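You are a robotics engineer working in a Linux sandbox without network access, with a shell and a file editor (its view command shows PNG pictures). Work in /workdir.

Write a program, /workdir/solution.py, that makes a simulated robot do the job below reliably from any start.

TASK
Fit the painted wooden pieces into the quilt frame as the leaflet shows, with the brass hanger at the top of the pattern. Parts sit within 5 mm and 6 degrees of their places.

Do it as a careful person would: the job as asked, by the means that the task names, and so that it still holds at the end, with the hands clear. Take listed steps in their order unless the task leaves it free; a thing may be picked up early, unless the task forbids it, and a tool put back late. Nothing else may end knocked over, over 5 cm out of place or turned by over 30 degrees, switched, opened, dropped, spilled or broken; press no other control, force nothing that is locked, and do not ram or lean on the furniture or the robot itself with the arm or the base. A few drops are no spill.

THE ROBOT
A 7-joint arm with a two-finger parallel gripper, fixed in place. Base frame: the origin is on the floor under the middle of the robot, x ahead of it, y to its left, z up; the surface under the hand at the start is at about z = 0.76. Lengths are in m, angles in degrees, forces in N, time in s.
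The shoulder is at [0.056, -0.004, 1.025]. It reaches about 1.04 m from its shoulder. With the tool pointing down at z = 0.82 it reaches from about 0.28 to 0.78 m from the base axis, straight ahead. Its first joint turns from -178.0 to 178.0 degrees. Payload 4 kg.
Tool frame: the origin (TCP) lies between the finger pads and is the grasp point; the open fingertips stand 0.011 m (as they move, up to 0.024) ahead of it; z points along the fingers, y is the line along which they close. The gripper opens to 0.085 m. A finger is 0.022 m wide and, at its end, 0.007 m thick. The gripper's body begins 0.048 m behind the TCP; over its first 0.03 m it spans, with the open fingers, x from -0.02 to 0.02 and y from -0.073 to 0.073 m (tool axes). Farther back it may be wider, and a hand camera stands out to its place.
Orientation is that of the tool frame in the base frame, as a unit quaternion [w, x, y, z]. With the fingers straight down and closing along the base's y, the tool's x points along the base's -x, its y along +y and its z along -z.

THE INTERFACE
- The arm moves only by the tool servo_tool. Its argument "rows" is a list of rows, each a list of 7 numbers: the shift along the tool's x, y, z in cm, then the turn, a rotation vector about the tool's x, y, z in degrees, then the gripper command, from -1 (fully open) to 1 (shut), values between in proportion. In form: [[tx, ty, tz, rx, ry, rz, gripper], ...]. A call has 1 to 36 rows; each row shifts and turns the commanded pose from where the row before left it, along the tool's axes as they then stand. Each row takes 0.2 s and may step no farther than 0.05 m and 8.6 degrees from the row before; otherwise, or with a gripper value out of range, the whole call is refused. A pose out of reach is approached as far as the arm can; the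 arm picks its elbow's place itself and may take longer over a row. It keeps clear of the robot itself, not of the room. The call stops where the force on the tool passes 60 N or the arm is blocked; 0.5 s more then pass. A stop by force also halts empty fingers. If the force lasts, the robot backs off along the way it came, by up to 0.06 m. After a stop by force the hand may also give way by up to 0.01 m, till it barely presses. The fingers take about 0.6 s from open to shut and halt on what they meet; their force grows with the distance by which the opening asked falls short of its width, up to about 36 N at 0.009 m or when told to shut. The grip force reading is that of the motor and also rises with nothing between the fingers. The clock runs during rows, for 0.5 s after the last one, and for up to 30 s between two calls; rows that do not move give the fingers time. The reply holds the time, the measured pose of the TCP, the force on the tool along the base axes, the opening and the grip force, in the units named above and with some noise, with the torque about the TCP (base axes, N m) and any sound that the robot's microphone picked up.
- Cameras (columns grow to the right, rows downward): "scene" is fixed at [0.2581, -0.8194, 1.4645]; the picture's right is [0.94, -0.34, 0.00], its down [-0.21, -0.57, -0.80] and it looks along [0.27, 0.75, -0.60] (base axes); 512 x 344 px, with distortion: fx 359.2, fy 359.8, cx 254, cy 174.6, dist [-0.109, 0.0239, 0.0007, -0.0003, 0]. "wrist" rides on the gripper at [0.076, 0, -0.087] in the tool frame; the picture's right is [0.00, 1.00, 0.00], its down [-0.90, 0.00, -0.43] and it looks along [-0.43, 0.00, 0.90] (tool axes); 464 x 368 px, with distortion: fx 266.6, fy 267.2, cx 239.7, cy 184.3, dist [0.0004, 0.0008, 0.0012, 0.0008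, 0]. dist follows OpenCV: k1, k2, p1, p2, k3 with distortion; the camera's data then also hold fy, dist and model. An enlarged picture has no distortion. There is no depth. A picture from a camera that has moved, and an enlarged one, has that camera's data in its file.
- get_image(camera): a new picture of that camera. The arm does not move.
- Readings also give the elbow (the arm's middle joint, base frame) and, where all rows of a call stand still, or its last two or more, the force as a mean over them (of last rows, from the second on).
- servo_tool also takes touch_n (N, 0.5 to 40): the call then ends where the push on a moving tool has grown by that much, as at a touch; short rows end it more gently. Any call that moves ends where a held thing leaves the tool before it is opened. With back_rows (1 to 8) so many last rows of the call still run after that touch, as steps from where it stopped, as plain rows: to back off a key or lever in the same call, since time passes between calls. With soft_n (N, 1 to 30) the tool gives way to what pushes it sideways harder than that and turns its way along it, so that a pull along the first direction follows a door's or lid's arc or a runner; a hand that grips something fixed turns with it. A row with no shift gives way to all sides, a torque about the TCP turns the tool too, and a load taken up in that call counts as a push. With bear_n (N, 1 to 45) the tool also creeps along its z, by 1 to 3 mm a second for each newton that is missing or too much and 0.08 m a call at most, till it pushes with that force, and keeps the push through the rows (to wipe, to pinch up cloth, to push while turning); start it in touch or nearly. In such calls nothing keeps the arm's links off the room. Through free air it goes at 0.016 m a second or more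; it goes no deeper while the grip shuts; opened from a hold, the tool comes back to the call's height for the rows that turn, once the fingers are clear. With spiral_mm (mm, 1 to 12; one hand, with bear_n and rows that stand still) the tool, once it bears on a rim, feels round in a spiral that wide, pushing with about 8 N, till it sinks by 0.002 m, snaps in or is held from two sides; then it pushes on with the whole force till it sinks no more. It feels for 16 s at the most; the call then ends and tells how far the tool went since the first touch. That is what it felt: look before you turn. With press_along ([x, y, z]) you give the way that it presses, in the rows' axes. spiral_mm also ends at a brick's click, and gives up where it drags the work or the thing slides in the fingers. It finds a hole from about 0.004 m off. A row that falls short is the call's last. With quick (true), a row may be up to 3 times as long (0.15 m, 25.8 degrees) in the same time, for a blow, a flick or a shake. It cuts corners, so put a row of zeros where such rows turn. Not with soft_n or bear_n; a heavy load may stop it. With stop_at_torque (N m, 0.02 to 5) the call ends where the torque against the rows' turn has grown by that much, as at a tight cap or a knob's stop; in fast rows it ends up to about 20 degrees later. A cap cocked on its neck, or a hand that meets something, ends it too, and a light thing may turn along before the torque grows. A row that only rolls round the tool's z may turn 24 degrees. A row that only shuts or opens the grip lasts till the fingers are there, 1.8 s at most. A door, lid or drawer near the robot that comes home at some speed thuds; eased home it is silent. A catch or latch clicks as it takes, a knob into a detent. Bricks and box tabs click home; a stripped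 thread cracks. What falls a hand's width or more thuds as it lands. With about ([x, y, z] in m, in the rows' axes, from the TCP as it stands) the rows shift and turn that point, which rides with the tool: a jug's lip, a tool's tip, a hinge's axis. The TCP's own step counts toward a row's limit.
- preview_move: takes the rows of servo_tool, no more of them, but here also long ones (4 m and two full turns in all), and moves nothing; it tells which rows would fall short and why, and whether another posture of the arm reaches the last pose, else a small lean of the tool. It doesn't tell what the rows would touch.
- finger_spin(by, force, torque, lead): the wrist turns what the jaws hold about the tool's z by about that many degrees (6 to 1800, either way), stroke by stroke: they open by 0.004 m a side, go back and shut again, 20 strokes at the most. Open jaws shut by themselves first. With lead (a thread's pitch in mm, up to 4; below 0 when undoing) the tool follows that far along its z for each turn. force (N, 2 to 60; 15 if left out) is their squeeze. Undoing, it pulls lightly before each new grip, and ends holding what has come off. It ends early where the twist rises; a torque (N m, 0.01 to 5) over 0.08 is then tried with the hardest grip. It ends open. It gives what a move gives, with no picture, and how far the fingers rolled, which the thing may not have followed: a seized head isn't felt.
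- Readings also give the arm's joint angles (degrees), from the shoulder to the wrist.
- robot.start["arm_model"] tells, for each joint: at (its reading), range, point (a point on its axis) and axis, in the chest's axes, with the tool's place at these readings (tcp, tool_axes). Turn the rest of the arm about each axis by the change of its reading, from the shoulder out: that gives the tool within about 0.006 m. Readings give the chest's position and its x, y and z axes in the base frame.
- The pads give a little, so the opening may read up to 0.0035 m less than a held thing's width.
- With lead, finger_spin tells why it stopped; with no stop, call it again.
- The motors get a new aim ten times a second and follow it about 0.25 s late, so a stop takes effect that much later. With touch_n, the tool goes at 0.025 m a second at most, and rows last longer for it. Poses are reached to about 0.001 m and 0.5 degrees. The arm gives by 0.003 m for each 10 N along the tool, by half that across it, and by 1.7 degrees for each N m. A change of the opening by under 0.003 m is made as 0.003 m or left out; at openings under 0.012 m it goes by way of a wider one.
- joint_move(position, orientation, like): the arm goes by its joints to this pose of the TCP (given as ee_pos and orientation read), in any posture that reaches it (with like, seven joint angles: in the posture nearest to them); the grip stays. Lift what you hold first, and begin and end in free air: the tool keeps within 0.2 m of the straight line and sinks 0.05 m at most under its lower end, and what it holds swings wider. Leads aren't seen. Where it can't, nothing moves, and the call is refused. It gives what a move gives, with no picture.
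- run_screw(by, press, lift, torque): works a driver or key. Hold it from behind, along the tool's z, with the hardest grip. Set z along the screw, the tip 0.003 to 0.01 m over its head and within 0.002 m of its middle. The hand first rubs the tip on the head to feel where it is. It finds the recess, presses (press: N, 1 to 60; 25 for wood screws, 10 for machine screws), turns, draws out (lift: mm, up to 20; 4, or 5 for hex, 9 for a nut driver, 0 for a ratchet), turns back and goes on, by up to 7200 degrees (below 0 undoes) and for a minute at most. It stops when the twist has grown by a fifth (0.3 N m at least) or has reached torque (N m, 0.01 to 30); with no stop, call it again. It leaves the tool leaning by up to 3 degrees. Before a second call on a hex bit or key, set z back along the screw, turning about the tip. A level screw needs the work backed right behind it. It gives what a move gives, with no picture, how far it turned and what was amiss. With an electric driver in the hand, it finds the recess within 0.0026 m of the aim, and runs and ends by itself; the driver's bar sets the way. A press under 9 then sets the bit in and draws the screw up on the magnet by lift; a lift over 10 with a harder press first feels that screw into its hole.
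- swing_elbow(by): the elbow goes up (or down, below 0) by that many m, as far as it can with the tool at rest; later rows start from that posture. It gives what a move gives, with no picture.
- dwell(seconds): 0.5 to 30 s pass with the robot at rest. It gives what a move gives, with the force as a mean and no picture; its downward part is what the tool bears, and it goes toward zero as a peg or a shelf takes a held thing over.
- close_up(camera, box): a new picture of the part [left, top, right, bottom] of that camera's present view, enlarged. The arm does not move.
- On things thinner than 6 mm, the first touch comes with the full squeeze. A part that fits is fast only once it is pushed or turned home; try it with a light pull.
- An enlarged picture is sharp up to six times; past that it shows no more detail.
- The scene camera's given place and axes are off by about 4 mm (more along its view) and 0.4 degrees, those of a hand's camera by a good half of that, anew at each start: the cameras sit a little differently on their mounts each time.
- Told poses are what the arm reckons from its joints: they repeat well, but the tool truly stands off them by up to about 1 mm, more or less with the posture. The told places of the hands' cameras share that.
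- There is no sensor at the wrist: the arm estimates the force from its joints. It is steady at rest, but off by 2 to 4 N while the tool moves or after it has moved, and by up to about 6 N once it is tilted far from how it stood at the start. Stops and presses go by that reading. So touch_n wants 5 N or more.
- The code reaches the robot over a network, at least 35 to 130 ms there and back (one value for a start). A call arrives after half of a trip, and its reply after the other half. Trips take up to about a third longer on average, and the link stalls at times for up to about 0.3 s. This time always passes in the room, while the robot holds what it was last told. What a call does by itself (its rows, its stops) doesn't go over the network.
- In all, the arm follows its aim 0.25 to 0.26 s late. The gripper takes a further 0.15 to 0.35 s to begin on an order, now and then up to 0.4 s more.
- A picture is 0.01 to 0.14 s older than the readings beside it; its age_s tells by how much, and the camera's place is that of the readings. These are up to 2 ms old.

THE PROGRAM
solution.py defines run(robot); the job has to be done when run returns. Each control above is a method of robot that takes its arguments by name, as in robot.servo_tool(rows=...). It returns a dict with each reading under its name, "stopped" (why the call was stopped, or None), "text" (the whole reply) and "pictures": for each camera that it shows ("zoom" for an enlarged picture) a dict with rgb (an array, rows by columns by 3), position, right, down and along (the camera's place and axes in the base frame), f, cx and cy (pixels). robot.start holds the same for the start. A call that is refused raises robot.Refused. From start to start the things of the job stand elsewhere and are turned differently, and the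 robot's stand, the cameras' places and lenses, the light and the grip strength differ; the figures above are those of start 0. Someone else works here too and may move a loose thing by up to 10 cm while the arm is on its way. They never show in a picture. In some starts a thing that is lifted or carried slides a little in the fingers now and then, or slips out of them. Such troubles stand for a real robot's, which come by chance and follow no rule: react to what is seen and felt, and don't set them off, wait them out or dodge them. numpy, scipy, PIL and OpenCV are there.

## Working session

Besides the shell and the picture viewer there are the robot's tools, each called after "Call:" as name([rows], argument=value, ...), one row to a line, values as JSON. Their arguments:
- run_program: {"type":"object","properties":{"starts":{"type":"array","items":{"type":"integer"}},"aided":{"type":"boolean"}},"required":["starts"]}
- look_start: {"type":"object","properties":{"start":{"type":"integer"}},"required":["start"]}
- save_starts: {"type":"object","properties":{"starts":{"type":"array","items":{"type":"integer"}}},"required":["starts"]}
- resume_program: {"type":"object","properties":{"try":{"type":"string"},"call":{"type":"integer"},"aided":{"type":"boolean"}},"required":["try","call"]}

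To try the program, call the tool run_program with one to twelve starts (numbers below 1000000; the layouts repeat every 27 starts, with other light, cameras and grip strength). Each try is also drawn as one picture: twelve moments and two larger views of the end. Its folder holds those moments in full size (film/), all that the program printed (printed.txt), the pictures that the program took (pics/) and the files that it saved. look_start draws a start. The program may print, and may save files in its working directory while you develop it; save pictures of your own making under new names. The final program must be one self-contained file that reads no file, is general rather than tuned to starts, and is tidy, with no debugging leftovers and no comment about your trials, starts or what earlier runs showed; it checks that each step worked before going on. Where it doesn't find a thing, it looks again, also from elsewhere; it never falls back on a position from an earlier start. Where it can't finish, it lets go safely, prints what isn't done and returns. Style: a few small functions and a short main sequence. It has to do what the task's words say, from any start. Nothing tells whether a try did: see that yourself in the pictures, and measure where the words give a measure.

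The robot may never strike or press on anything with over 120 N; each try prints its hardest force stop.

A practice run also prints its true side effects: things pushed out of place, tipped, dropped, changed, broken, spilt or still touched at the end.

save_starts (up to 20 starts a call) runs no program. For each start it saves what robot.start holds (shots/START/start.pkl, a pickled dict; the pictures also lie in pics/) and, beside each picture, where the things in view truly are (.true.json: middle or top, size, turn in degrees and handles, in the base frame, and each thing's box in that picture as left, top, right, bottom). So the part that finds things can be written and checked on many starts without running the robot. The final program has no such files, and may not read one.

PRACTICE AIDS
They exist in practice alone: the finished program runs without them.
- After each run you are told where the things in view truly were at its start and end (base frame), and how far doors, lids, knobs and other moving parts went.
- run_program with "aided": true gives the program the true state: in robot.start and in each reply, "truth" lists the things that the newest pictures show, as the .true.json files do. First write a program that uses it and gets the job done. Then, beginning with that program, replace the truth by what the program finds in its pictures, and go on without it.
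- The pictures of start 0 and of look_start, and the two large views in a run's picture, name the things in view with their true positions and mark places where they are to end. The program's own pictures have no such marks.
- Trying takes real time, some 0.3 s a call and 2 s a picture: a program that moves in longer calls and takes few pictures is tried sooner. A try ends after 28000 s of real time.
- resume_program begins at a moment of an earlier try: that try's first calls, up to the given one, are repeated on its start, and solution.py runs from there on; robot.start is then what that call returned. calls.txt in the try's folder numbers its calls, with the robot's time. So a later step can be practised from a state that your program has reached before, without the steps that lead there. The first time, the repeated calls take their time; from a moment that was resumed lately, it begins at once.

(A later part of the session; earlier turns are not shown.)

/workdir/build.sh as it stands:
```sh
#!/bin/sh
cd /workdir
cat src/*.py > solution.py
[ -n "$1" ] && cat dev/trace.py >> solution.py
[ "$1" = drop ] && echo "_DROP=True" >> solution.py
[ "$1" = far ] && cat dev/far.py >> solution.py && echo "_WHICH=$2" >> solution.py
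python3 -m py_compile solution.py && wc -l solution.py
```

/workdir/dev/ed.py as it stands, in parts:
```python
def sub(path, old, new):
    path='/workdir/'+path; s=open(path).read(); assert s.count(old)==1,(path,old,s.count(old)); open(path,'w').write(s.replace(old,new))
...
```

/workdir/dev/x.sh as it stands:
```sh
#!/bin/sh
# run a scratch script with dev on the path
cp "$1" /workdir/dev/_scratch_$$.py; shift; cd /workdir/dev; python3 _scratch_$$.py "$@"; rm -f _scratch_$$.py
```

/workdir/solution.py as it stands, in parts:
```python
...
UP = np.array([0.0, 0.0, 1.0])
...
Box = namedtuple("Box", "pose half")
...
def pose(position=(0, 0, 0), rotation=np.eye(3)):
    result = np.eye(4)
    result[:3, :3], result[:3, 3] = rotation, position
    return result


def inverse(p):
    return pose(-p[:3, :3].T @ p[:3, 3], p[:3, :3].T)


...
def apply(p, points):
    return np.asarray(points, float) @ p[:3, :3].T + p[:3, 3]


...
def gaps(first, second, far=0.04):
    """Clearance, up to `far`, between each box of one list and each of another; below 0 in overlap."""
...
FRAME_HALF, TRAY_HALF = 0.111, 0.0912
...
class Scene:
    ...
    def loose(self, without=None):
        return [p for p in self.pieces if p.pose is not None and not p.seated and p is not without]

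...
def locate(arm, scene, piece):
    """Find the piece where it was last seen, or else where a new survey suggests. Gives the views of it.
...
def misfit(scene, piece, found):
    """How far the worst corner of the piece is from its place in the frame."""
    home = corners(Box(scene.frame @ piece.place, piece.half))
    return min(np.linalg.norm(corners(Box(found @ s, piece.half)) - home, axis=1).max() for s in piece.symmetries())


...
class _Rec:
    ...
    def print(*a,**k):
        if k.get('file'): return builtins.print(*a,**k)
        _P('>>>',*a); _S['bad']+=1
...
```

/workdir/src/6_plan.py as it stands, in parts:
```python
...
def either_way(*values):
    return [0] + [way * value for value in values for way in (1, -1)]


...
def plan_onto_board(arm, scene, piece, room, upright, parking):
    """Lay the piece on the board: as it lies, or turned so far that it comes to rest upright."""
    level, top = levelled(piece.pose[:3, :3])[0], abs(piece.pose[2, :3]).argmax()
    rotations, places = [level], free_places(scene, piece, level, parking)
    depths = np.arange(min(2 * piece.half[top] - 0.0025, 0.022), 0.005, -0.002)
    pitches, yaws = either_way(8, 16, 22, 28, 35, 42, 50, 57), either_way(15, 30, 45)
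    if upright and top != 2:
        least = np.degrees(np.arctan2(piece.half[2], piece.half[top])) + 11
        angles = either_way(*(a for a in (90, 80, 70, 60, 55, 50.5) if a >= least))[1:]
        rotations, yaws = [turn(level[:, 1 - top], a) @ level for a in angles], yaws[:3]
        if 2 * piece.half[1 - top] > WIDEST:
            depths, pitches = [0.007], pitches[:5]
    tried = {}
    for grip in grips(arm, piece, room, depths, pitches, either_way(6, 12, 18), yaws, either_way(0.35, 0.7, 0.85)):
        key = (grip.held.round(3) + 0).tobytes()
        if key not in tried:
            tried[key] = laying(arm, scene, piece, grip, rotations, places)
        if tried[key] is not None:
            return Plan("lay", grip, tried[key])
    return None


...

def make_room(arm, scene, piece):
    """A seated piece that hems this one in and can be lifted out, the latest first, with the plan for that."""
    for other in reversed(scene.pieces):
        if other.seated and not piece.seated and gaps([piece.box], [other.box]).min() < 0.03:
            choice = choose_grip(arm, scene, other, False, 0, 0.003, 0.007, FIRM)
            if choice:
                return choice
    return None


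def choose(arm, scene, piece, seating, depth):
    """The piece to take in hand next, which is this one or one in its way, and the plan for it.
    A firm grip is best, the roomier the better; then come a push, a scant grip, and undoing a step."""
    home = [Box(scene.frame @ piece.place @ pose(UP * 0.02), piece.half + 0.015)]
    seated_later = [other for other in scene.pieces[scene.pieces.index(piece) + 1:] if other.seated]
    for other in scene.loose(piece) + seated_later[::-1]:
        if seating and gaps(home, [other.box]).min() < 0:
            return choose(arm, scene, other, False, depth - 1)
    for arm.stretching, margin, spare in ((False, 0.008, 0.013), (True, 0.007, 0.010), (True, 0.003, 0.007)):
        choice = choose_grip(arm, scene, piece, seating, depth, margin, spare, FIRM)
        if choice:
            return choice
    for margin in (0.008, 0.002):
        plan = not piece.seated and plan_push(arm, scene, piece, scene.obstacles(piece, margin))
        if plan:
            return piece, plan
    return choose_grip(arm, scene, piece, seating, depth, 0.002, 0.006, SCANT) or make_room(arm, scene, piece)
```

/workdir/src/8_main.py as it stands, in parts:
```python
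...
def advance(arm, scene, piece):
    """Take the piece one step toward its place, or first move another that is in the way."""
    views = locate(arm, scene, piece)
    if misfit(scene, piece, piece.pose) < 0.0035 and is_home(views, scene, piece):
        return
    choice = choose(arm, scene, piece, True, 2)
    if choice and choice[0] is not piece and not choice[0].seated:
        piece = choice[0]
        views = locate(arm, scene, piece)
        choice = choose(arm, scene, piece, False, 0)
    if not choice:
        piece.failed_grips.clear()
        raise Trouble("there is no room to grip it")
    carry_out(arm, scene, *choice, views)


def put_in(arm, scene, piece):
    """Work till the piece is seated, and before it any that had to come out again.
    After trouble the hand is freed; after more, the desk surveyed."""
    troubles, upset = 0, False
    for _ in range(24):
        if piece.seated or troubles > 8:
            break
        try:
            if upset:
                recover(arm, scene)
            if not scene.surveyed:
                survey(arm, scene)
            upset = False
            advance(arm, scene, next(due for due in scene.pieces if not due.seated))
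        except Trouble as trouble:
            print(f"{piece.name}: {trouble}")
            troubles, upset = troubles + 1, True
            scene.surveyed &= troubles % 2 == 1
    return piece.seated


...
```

```bash
cd /workdir && grep -E "PLAN|>>>|RESULT|STOP|CRASH|HOME|insert|FINAL|BAD|frame" runs/027_start210/out.txt | cut -c1-170; cat /tmp/w2.txt
```

```text
[ 27  866s]   frame 0.22 moved [0.1 1.4] 0.06 
[ 31  880s] PLAN short teal strip: lay S b155 w26 lean0 mis0 tw73 -> lean0 left0 (53.0s)
[ 54  950s] PLAN long yellow strip: lay S b55 w52 lean14 mis12 tw-107 -> lean62 left20 (82.9s)
[ 54  950s] PLAN long yellow strip: lay S b55 w52 lean14 mis12 tw-107 -> lean62 left20 (82.9s)
[ 61  992s] PLAN long teal strip: lay S b108 w78 lean8 mis0 tw64 -> lean8 left0 (110.0s)
[ 69 1039s]    STOP stopped in row 17: the held thing left the tool; the commanded pose is now  [-0.3, -0.3, -1.8] 0.0052
[ 69 1039s] >>> long yellow strip: it has slipped out of the fingers
[ 78 1052s]   refit long teal strip x2 0.01 err[-40.3 -39.5  -0.2] yaw0.2 tilt 90.0/90 BAD misfit 99.0 
[ 82 1057s] PLAN long yellow strip: lay  b412 w31 lean0 mis0 tw-19 -> lean0 left90 (24.1s)
[ 82 1057s] PLAN long yellow strip: lay  b412 w31 lean0 mis0 tw-19 -> lean0 left90 (24.2s)
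[ 87 1088s] PLAN long yellow strip: lay  b412 w31 lean3 mis0 tw-18 -> lean0 left90 (20.5s)
[110 1143s] PLAN long teal strip: lay  b424 w78 lean8 mis0 tw3 -> lean62 left20 
[135 1186s] PLAN long teal strip: seat  b200 w26 lean0 mis0 tw-7 
[146 1202s]   frame 0.80 moved [ 0.6 -0.2] 0.15 
[155 1214s]   insert True 0.3,0.6,-0.2 0.4,0.7,-2.8
[161 1221s]   frame 0.78 moved [-0.1  0.1] -0.11 
[161 1221s]   HOME long teal strip True at_home 0.52 paint 0.96 err[1.2 1.1 0.5] yaw-0.1 tilt 0.0/0 
[166 1228s] PLAN short teal strip: seat  b186 w26 lean0 mis0 tw-3 
[177 1246s]   frame 0.82 moved [-0.4  0.1] 0.05 
[186 1259s]   insert True -0.6,1.3,-0.3 -0.6,1.2,-2.6
[192 1266s]   frame 0.81 moved [0.1 0.1] -0.02 
[192 1266s]   HOME short teal strip True at_home 0.48 paint 0.91 err[-0.5 -0.6  0.5] yaw-0.1 tilt 0.0/0 
[197 1275s] PLAN long yellow strip: lay  b424 w52 lean8 mis0 tw-85 -> lean62 left20 
[222 1322s] PLAN long yellow strip: seat  b186 w26 lean0 mis0 tw24 
[233 1340s]   frame 0.68 moved [ 0.1 -0.1] 0.01 
[242 1353s]   insert True -0.3,-1.0,0.5 -0.1,-1.0,-2.9
[248 1359s]   frame 0.73 moved [0.2 0.2] 0.01 
[248 1359s]   refit long yellow strip x1 0.53 err[-0.2  0.5 -0.1] yaw-0.2 tilt 5.4/0 BAD misfit 4.8 
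[248 1359s]   HOME long yellow strip True at_home 0.32 paint 0.97 err[2.2 1.1 0.5] yaw-0.1 tilt 0.0/0 
[248 1359s] RESULT long yellow True
[253 1367s] PLAN short yellow strip: seat  b183 w26 lean6 mis0 tw-29 
[264 1382s]   frame 0.70 moved [ 0.1 -0.3] 0.07 
[274 1397s] PLAN long yellow strip: lay S b142 w26 lean0 mis15 tw-31 -> lean0 left0 (35.1s)
[297 1464s] PLAN short teal strip: lay S b142 w26 lean0 mis15 tw57 -> lean0 left0 (38.0s)
[297 1464s] PLAN short teal strip: lay S b142 w26 lean0 mis15 tw57 -> lean0 left0 (38.0s)
[320 1533s] PLAN short yellow strip: lay  b430 w26 lean0 mis0 tw70 -> lean0 left0 (3.0s)
[320 1533s] PLAN short yellow strip: lay  b430 w26 lean0 mis0 tw70 -> lean0 left0 (3.0s)
[325 1544s]   refit short yellow strip x2 0.08 err[-11.7  12.8   1.9] yaw2.9 tilt 75.4/73 BAD misfit 54.9 
[325 1544s] PLAN short yellow strip: lay  b311 w31 lean16 mis0 tw31 -> lean35 left90 (11.2s)
[348 1595s] PLAN short teal strip: seat  b186 w26 lean0 mis0 tw-7 
[359 1613s]   frame 0.76 moved [-3.8 -2.2] -2.79 
[368 1626s]   insert True 0.1,0.9,-0.1 0.1,0.8,-2.8
[374 1633s]   frame 0.82 moved [0.3 0.4] -0.13 
[374 1633s]   HOME short teal strip True at_home 0.54 paint 0.91 err[-0.2 -0.1  0.5] yaw0.1 tilt 0.0/0 
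[379 1642s] PLAN long yellow strip: seat  b186 w26 lean0 mis0 tw-1 
[389 1659s]    STOP stopped in row 14: the held thing left the tool; the commanded pose is now  [-2.0, 0.3, -1.0] 0.0
[389 1659s] >>> short yellow strip: it has slipped out of the fingers
[395 1666s]   refit long yellow strip x2 0.02 err[-125.   -18.9   50.7] yaw14.9 tilt 87.6/22 BAD misfit 86.7 
[395 1666s]   search long yellow strip 0.20 0.17 0.08 err[-52.7  -3.5  21. ] yaw71.1 tilt 67.0/22 BAD 
[399 1673s]   refit long yellow strip x2 0.13 err[-46.9  -2.9  21.2] yaw-63.4 tilt 71.5/22 BAD misfit 99.0 
[403 1680s] PLAN long yellow strip: lay  b395 w26 lean7 mis0 tw-17 -> lean28 left0 (3.4s)
[426 1718s] PLAN long yellow strip: seat  b186 w26 lean0 mis0 tw-36 
[437 1736s]   frame 0.74 moved [ 0.4 -0.3] 0.02 
[445 1749s]    STOP stopped in row 4: the force on the tool changed by as much as was asked; th [-3.6, 3.0, 0.6] 0.0256
[446 1750s]   insert True -0.3,-0.5,0.1 -0.2,-0.6,-3.0
[452 1756s]   frame 0.76 moved [-0.  -0.2] 0.05 
[452 1756s]   HOME long yellow strip True at_home 0.43 paint 0.97 err[1.8 1.  0.5] yaw0.1 tilt 0.0/0 
[458 1764s] PLAN short yellow strip: lay  b424 w26 lean8 mis0 tw78 -> lean62 left20 
[484 1812s] PLAN short yellow strip: seat  b199 w26 lean0 mis0 tw-25 
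[495 1831s]   frame 0.79 moved [-0.4  0.5] -0.16 
[504 1844s]   insert True -0.1,-0.6,-0.1 0.0,-0.6,-2.9
[510 1850s]   frame 0.74 moved [ 0.  -0.2] 0.20 
[510 1850s]   HOME short yellow strip True at_home 0.33 paint 0.94 err[-0.3  0.   0.5] yaw0.2 tilt 0.0/0 
[510 1850s] RESULT short yellow True
[515 1860s] PLAN red center block: seat  b171 w26 lean0 mis0 tw14 
[526 1878s]   frame 0.78 moved [ 0.4 -0.2] -0.08 
[535 1890s]   insert True 0.1,0.6,-1.5 0.2,0.5,-3.0
[540 1895s]   frame 0.73 moved [-0.   0.1] 0.02 
[540 1895s]   HOME red center block True at_home 0.40 paint 0.98 err[ 0.2  1.1 -0. ] yaw0.1 tilt 0.0/0 
[540 1895s] RESULT red True
[547 1908s]   frame 0.81 moved [-0.3  0.1] -0.05 
[547 1908s] FINAL  
31 10 [ 0.5 -0.9] x side : OUT9(l w26 m0 l22) OUT8(l w26 m0 l0) seat8 OUT8(l w26 m0 l0) seat8 OUT8(l w26 m0 l0) seat8 OUT8(l w26 m0 l0) seat8 OUT8(l w26 m0 l0) seat8 OUT8(l w26 m0 l0) seat8 OUT8(l w26 m0 l0) seat8 OUT8(l w26 m0 l0) seat8 OUT8(l w26 m0 l0) seat8 OUT8(l w26 m0 l0) seat8 OUT8(l w26 m0 l0) seat8 OUT8(l w26 m0 l0) seat8 OUT8(l w26 m0 l0) seat8 OUT8(l w26 m0 l0) seat8 OUT8(l w26 m0 l0) LOOP 2372s
53 10 [0.5 0. ] x up : OUT9(l w26 m15 l0) lay10 seat9 seat10 47s
64 10 [0.5 0. ] x up : OUT9(l w26 m15 l0) lay10 seat9 seat10 44s
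75 10 [ 0.9 -0.5] y side : OUT9(l w26 m0 l0) seat9 OUT9(l w26 m0 l0) seat9 OUT9(l w26 m0 l0) seat9 OUT9(l w26 m0 l0) seat9 OUT9(l w26 m0 l0) seat9 OUT9(l w26 m0 l0) seat9 OUT9(l w26 m0 l0) seat9 OUT9(l w26 m0 l0) seat9 OUT9(l w26 m0 l0) seat9 OUT9(l w26 m0 l0) seat9 OUT9(l w26 m0 l0) seat9 OUT9(l w26 m0 l0) seat9 OUT9(l w26 m0 l0) seat9 OUT9(l w26 m0 l0) seat9 OUT9(l w26 m0 l0) seat9 LOOP 878s
86 10 [-0.  -0.5] y up : OUT8(l w78 m0 l0) lay10 OUT9(l w26 m0 l0) seat8 seat9 seat10 59s
97 10 [ 0.1 -0.5] y side : OUT8(l w78 m0 l0) OUT9(l w52 m0 l8) lay10 seat8 seat9 lay10 seat10 170s
```

View /workdir/runs/027_start210/film.png

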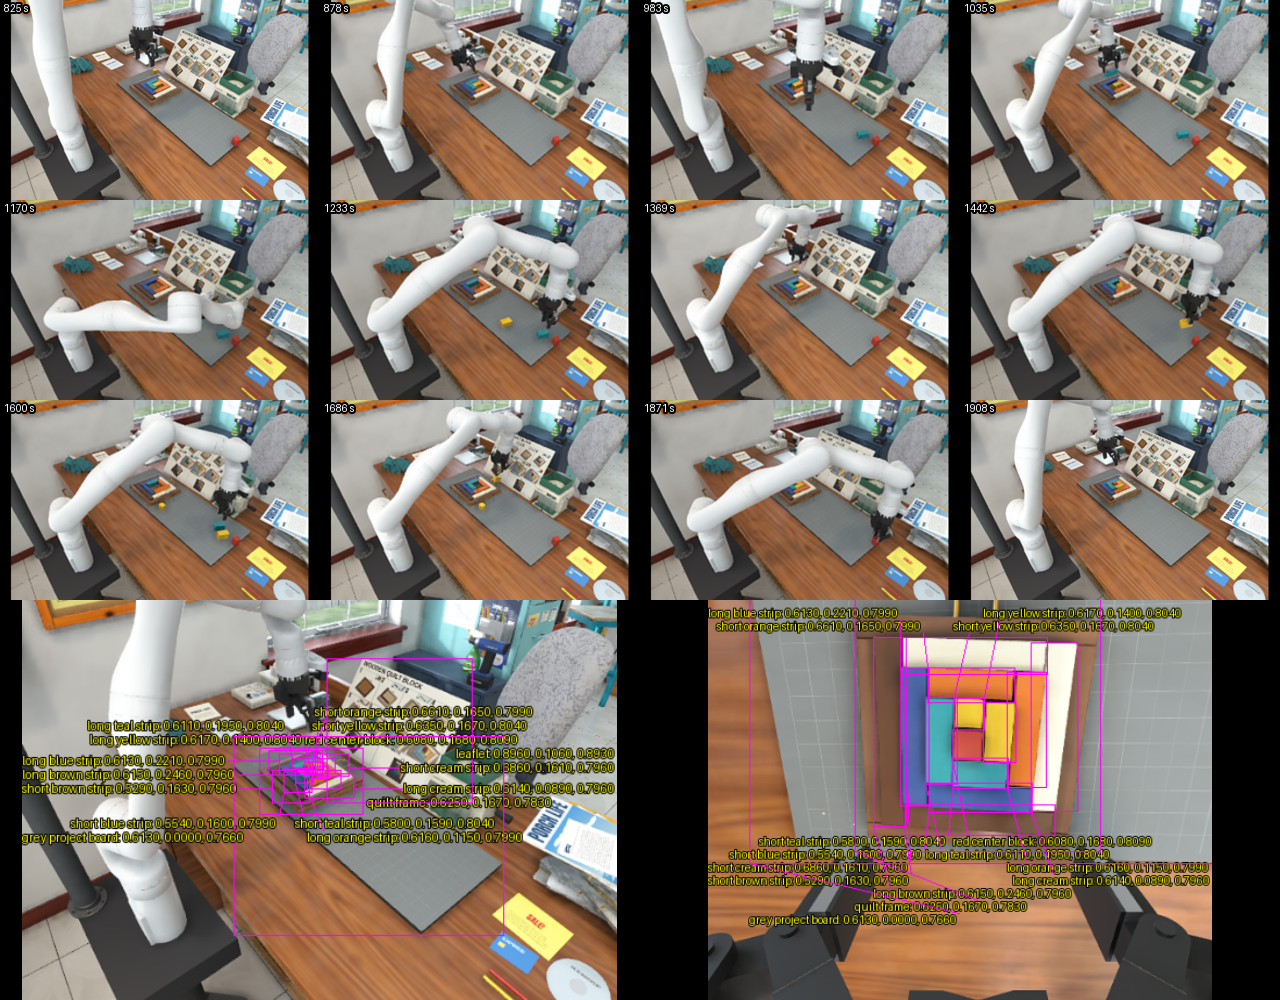

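```bash
cd /workdir && pkill -f t_well.py; cat > /tmp/e.py <<'EOF'
from ed import *
sub('src/6_plan.py','''    pitches, yaws = either_way(8, 16, 22, 28, 35, 42, 50, 57), either_way(15, 30, 45)
''','''    pitches, yaws = either_way(8, 16, 22, 28, 35, 42, 50, 57), either_way(15, 30, 45)
    shifts = either_way(0.35, 0.7, 0.85)
    if piece.seated:
        yaws, shifts = [0], shifts + either_way(1 - piece.half[1] / piece.half[0])[1:]
''')
sub('src/6_plan.py','''either_way(6, 12, 18), yaws, either_way(0.35, 0.7, 0.85)):''','''either_way(6, 12, 18), yaws, shifts):''')
sub('src/6_plan.py','''    home = [Box(scene.frame @ piece.place @ pose(UP * 0.02), piece.half + 0.015)]
    seated_later = [other for other in scene.pieces[scene.pieces.index(piece) + 1:] if other.seated]
    for other in scene.loose(piece) + seated_later[::-1]:
        if seating and gaps(home, [other.box]).min() < 0:
            return choose(arm, scene, other, False, depth - 1)
''','''    other = seating and intruder(scene, piece)
    if other:
        return choose(arm, scene, other, False, depth - 1)
''')
sub('src/6_plan.py','''def make_room(arm, scene, piece):''','''def intruder(scene, piece):
    """A piece, if any, that has to go before this one is seated: one astray in the frame, or one by its place."""
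    home = [Box(scene.frame @ piece.place @ pose(UP * 0.02), piece.half + 0.015)]
    seated_later = [other for other in scene.pieces[scene.pieces.index(piece) + 1:] if other.seated]
    for other in scene.loose(piece) + seated_later[::-1]:
        astray = not other.seated and abs(apply(inverse(scene.frame), other.pose[:3, 3])).max() < TRAY_HALF
        if astray or gaps(home, [other.box]).min() < 0:
            return other
    return None


def make_room(arm, scene, piece):''')
sub('src/8_main.py','''            break
        try:
            if upset:''','''            break
        due = next(other for other in scene.pieces if not other.seated)
        try:
            if upset:''')
sub('src/8_main.py','''next(due for due in scene.pieces if not due.seated))
        except Trouble as trouble:
            print(f"{piece.name}: {trouble}")''','''due)
        except Trouble as trouble:
            print(f"{due.name}: {trouble}")''')
EOF
dev/x.sh /tmp/e.py; ./build.sh
cd dev; (timeout 2400 python3 t_well.py 54 98 43 10 87 5 7 35 37 38 16 17 27 28 49 50 > /tmp/w1.txt 2>&1 & timeout 2400 python3 t_well.py 31 75 53 97 108 18 29 51 12 13 14 15 23 24 25 26 60 61 > /tmp/w2.txt 2>&1; wait); cat /tmp/w1.txt /tmp/w2.txt
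```

```text
1682 solution.py
Still running in the background as job /tmp/bash_jobs.1000/7ca0e77cf472 (pid 5531).
```

```bash
sleep 560; cat /tmp/w1.txt /tmp/w2.txt
```

```text
54 11 [0.9 0. ] y side : OUT10(l w26 m0 l16) OUT9(l w26 m0 l0) lay11 seat9 seat10 lay11 seat11 204s
98 11 [-0.  0.] x up : OUT10(l w26 m0 l0) OUT9(l w26 m0 l0) lay11 seat9 seat10 seat11 79s
43 11 [0.3 0. ] y side : OUT8(l w78 m0 l0) OUT9(l w52 m0 l0) lay11 seat8 OUT10(l w26 m0 l0) seat9 seat10 lay11 seat11 133s
10 11 [ 0.9 -0. ] y side : OUT10(l w26 m0 l16) OUT9(l w26 m0 l0) OUT8(l w78 m0 l0) lay11 seat8 seat9 seat10 seat11 224s
87 11 [ 0.1 -0. ] x up : OUT10(l w26 m0 l0) OUT9(l w26 m0 l0) lay11 seat9 seat10 seat11 76s
5 6 [-1.1 -0.5] y side : OUT4(l w26 m6 l6) push6[30] lay6 OUT5(l w26 m6 l6) seat4 seat5 seat6 68s
7 8 [-0.9 -0. ] y side : OUT6(l w26 m6 l6) OUT5(l w26 m0 l22) lay8 seat5 OUT7(l w26 m6 l6) seat6 seat7 lay8 seat8 92s
35 3 [ 0.5 -2. ] x up : OUT1(l w26 m0 l0) push3[40] lay3 OUT2(l w26 m0 l0) seat1 seat2 seat3 25s
37 5 [0. 1.] x up : OUT3(l w26 m0 l0) push5[40] lay5 OUT4(l w26 m6 l6) seat3 seat4 seat5 40s
38 6 [0.5 1.1] x side : OUT5(l w26 m6 l6) OUT4(l w26 m6 l6) lay6 seat4 seat5 seat6 43s
16 6 [-1.1 -0.5] y side : OUT4(l w26 m6 l6) push6[30] lay6 OUT5(l w26 m6 l6) seat4 seat5 seat6 70s
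17 7 [0.4 1.1] x side : lay7 seat7 1s
27 6 [-1.  -0.5] y up : OUT4(l w26 m6 l6) push6[30] lay6 OUT5(l w26 m6 l6) seat4 seat5 seat6 24s
28 7 [-1.1  0. ] y side : OUT6(l w26 m6 l6) OUT5(l w26 m6 l6) lay7 seat5 seat6 seat7 129s
49 6 [-1.1 -0.5] y side : OUT4(l w26 m6 l6) push6[30] lay6 OUT5(l w26 m6 l6) seat4 seat5 seat6 58s
50 7 [ 0.6 -1.1] x side : lay7 seat7 1s
31 10 [ 0.5 -0.9] x side : OUT9(l w26 m0 l22) OUT8(l w26 m0 l0) OUT7(l w26 m6 l6) lay10 seat7 seat8 seat9 seat10 405s
75 10 [ 0.9 -0.5] y side : OUT9(l w26 m0 l0) OUT8(l w26 m0 l0) OUT7(l w26 m6 l6) lay10 seat7 seat8 seat9 lay10 seat10 449s
53 10 [0.5 0. ] x up : OUT9(l w26 m0 l0) lay10 seat9 seat10 45s
97 10 [ 0.1 -0.5] y side : OUT8(l w78 m0 l0) OUT9(l w52 m0 l8) lay10 seat8 seat9 lay10 seat10 165s
108 10 [ 0.5 -0.9] x side : OUT9(l w26 m0 l22) OUT8(l w26 m0 l0) OUT7(l w26 m6 l6) lay10 seat7 seat8 seat9 seat10 415s
18 8 [ 0.  -0.9] x side : OUT7(l w26 m6 l6) OUT5(l w26 m6 l6) lay8 OUT6(l w26 m6 l6) seat5 seat6 seat7 seat8 73s
29 8 [0.  0.9] x side : OUT7(l w26 m6 l6) OUT5(l w26 m6 l6) lay8 OUT6(l w26 m6 l6) seat5 seat6 seat7 seat8 66s
51 8 [0.  0.9] x side : OUT7(l w26 m6 l6) OUT5(l w26 m6 l6) lay8 OUT6(l w26 m6 l6) seat5 seat6 seat7 seat8 63s
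12 2 [-2.  -0.5] y up : OUT0(l w26 m0 l0) push2[30] lay2 OUT1(l w26 m0 l0) seat0 seat1 seat2 23s
13 3 [-0.  -2.2] x side : lay3 seat3 1s
14 4 [-0.   2.1] x side : lay4 seat4 1s
15 5 [ 0.4 -2.1] x side : lay5 seat5 1s
23 2 [ 3.  -0.5] y up : seat2 0s
24 3 [ 0.5 -2. ] x up : OUT1(l w26 m0 l0) push3[40] lay3 OUT2(l w26 m0 l0) seat1 seat2 seat3 29s
25 4 [0.  2.1] x side : lay4 seat4 1s
```

```bash
cd /workdir && sleep 60; tail -3 /tmp/w2.txt; pkill -f t_well.py; cat > /tmp/e.py <<'EOF'
from ed import *
sub('src/8_main.py','''    views = locate(arm, scene, piece)
    if misfit(''','''    stray = intruder(scene, piece)
    if stray and not stray.seated:
        locate(arm, scene, stray)
    views = locate(arm, scene, piece)
    if misfit(''')
EOF
dev/x.sh /tmp/e.py; ./build.sh; awk 'length>120' solution.py; diff dev/solution_024.py solution.py
```

```text
24 3 [ 0.5 -2. ] x up : OUT1(l w26 m0 l0) push3[40] lay3 OUT2(l w26 m0 l0) seat1 seat2 seat3 29s
25 4 [0.  2.1] x side : lay4 seat4 1s
26 5 [0.1 1. ] x up : OUT3(l w26 m0 l0) push5[40] lay5 OUT4(l w26 m6 l6) seat3 seat4 seat5 36s
1685 solution.py
1037,1039c1037,1043
<         for depth in (d for d in depths if d - width / 2 * abs(np.sin(np.radians(roll))) > 0.0045):
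<             relative = backed(pose(tip - depth * up, rotation), tip_ahead(width))
<             tool = piece.pose @ pose(rotation=askew) @ relative
---
>         base, on_top = piece.pose @ pose(rotation=askew), backed(pose(tip, rotation), tip_ahead(width))
>         deep_enough = [d for d in depths if d - width / 2 * abs(np.sin(np.radians(roll))) > 0.0045]
>         if deep_enough and clearance([base @ shifted(on_top, -deep_enough[-1] * up)], hand[:4], room.obstacles) < 0:
>             continue
>         for depth in deep_enough:
>             relative = shifted(on_top, -depth * up)
>             tool = base @ relative
1128a1133,1135
>     shifts = either_way(0.35, 0.7, 0.85)
>     if piece.seated:
>         yaws, shifts = [0], shifts + either_way(1 - piece.half[1] / piece.half[0])[1:]
1136c1143
<     for grip in grips(arm, piece, room, depths, pitches, either_way(6, 12, 18), yaws, either_way(0.35, 0.7, 0.85)):
---
>     for grip in grips(arm, piece, room, depths, pitches, either_way(6, 12, 18), yaws, shifts):
1243a1251,1271
> def intruder(scene, piece):
>     """A piece, if any, that has to go before this one is seated: one astray in the frame, or one by its place."""
>     home = [Box(scene.frame @ piece.place @ pose(UP * 0.02), piece.half + 0.015)]
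>     seated_later = [other for other in scene.pieces[scene.pieces.index(piece) + 1:] if other.seated]
>     for other in scene.loose(piece) + seated_later[::-1]:
>         astray = not other.seated and abs(apply(inverse(scene.frame), other.pose[:3, 3])).max() < TRAY_HALF
>         if astray or gaps(home, [other.box]).min() < 0:
>             return other
>     return None
> 
> 
> def make_room(arm, scene, piece):
>     """A seated piece that hems this one in and can be lifted out, the latest first, with the plan for that."""
>     for other in reversed(scene.pieces):
>         if other.seated and not piece.seated and gaps([piece.box], [other.box]).min() < 0.03:
>             choice = choose_grip(arm, scene, other, False, 0, 0.003, 0.007, FIRM)
>             if choice:
>                 return choice
>     return None
> 
> 
1246,1250c1274,1277
<     A firm grip is best, the roomier the better; then comes a push, and last a scant grip."""
<     home = [Box(scene.frame @ piece.place @ pose(UP * 0.02), piece.half + 0.015)]
<     for other in scene.loose(piece):
<         if seating and gaps(home, [other.box]).min() < 0:
<             return choose(arm, scene, other, False, depth - 1)
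---
>     A firm grip is best, the roomier the better; then come a push, a scant grip, and undoing a step."""
>     other = seating and intruder(scene, piece)
>     if other:
>         return choose(arm, scene, other, False, depth - 1)
1256c1283
<         plan = plan_push(arm, scene, piece, scene.obstacles(piece, margin))
---
>         plan = not piece.seated and plan_push(arm, scene, piece, scene.obstacles(piece, margin))
1259c1286
<     return choose_grip(arm, scene, piece, seating, depth, 0.002, 0.006, SCANT)
---
>     return choose_grip(arm, scene, piece, seating, depth, 0.002, 0.006, SCANT) or make_room(arm, scene, piece)
1426,1427c1453,1454
<     """Bring the hand before the piece and look once more, unless the fingers hide it. Gives the
<     grip's pose as now seen."""
---
>     """Bring the hand before the piece and look once more, unless it is seated or the fingers hide it.
>     Gives the grip's pose as now seen."""
1432c1459
<     if view.sees(apply(piece.pose, LATTICE * piece.half)).mean() < 0.3:
---
>     if piece.seated or view.sees(apply(piece.pose, LATTICE * piece.half)).mean() < 0.3:
1453c1480
<     arm.load, piece.failed_grips = (piece, held), []
---
>     arm.load, piece.failed_grips, piece.seated = (piece, held), [], False
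1594a1622,1624
>     stray = intruder(scene, piece)
>     if stray and not stray.seated:
>         locate(arm, scene, stray)
1599c1629
<     if choice and choice[0] is not piece:
---
>     if choice and choice[0] is not piece and not choice[0].seated:
1610c1640,1641
<     """Work at the piece till it is seated. After trouble the hand is freed; after more, the desk surveyed."""
---
>     """Work till the piece is seated, and before it any that had to come out again.
>     After trouble the hand is freed; after more, the desk surveyed."""
1612c1643
<     for _ in range(18):
---
>     for _ in range(24):
1614a1646
>         due = next(other for other in scene.pieces if not other.seated)
1621c1653
<             advance(arm, scene, piece)
---
>             advance(arm, scene, due)
1623c1655
<             print(f"{piece.name}: {trouble}")
---
>             print(f"{due.name}: {trouble}")
```

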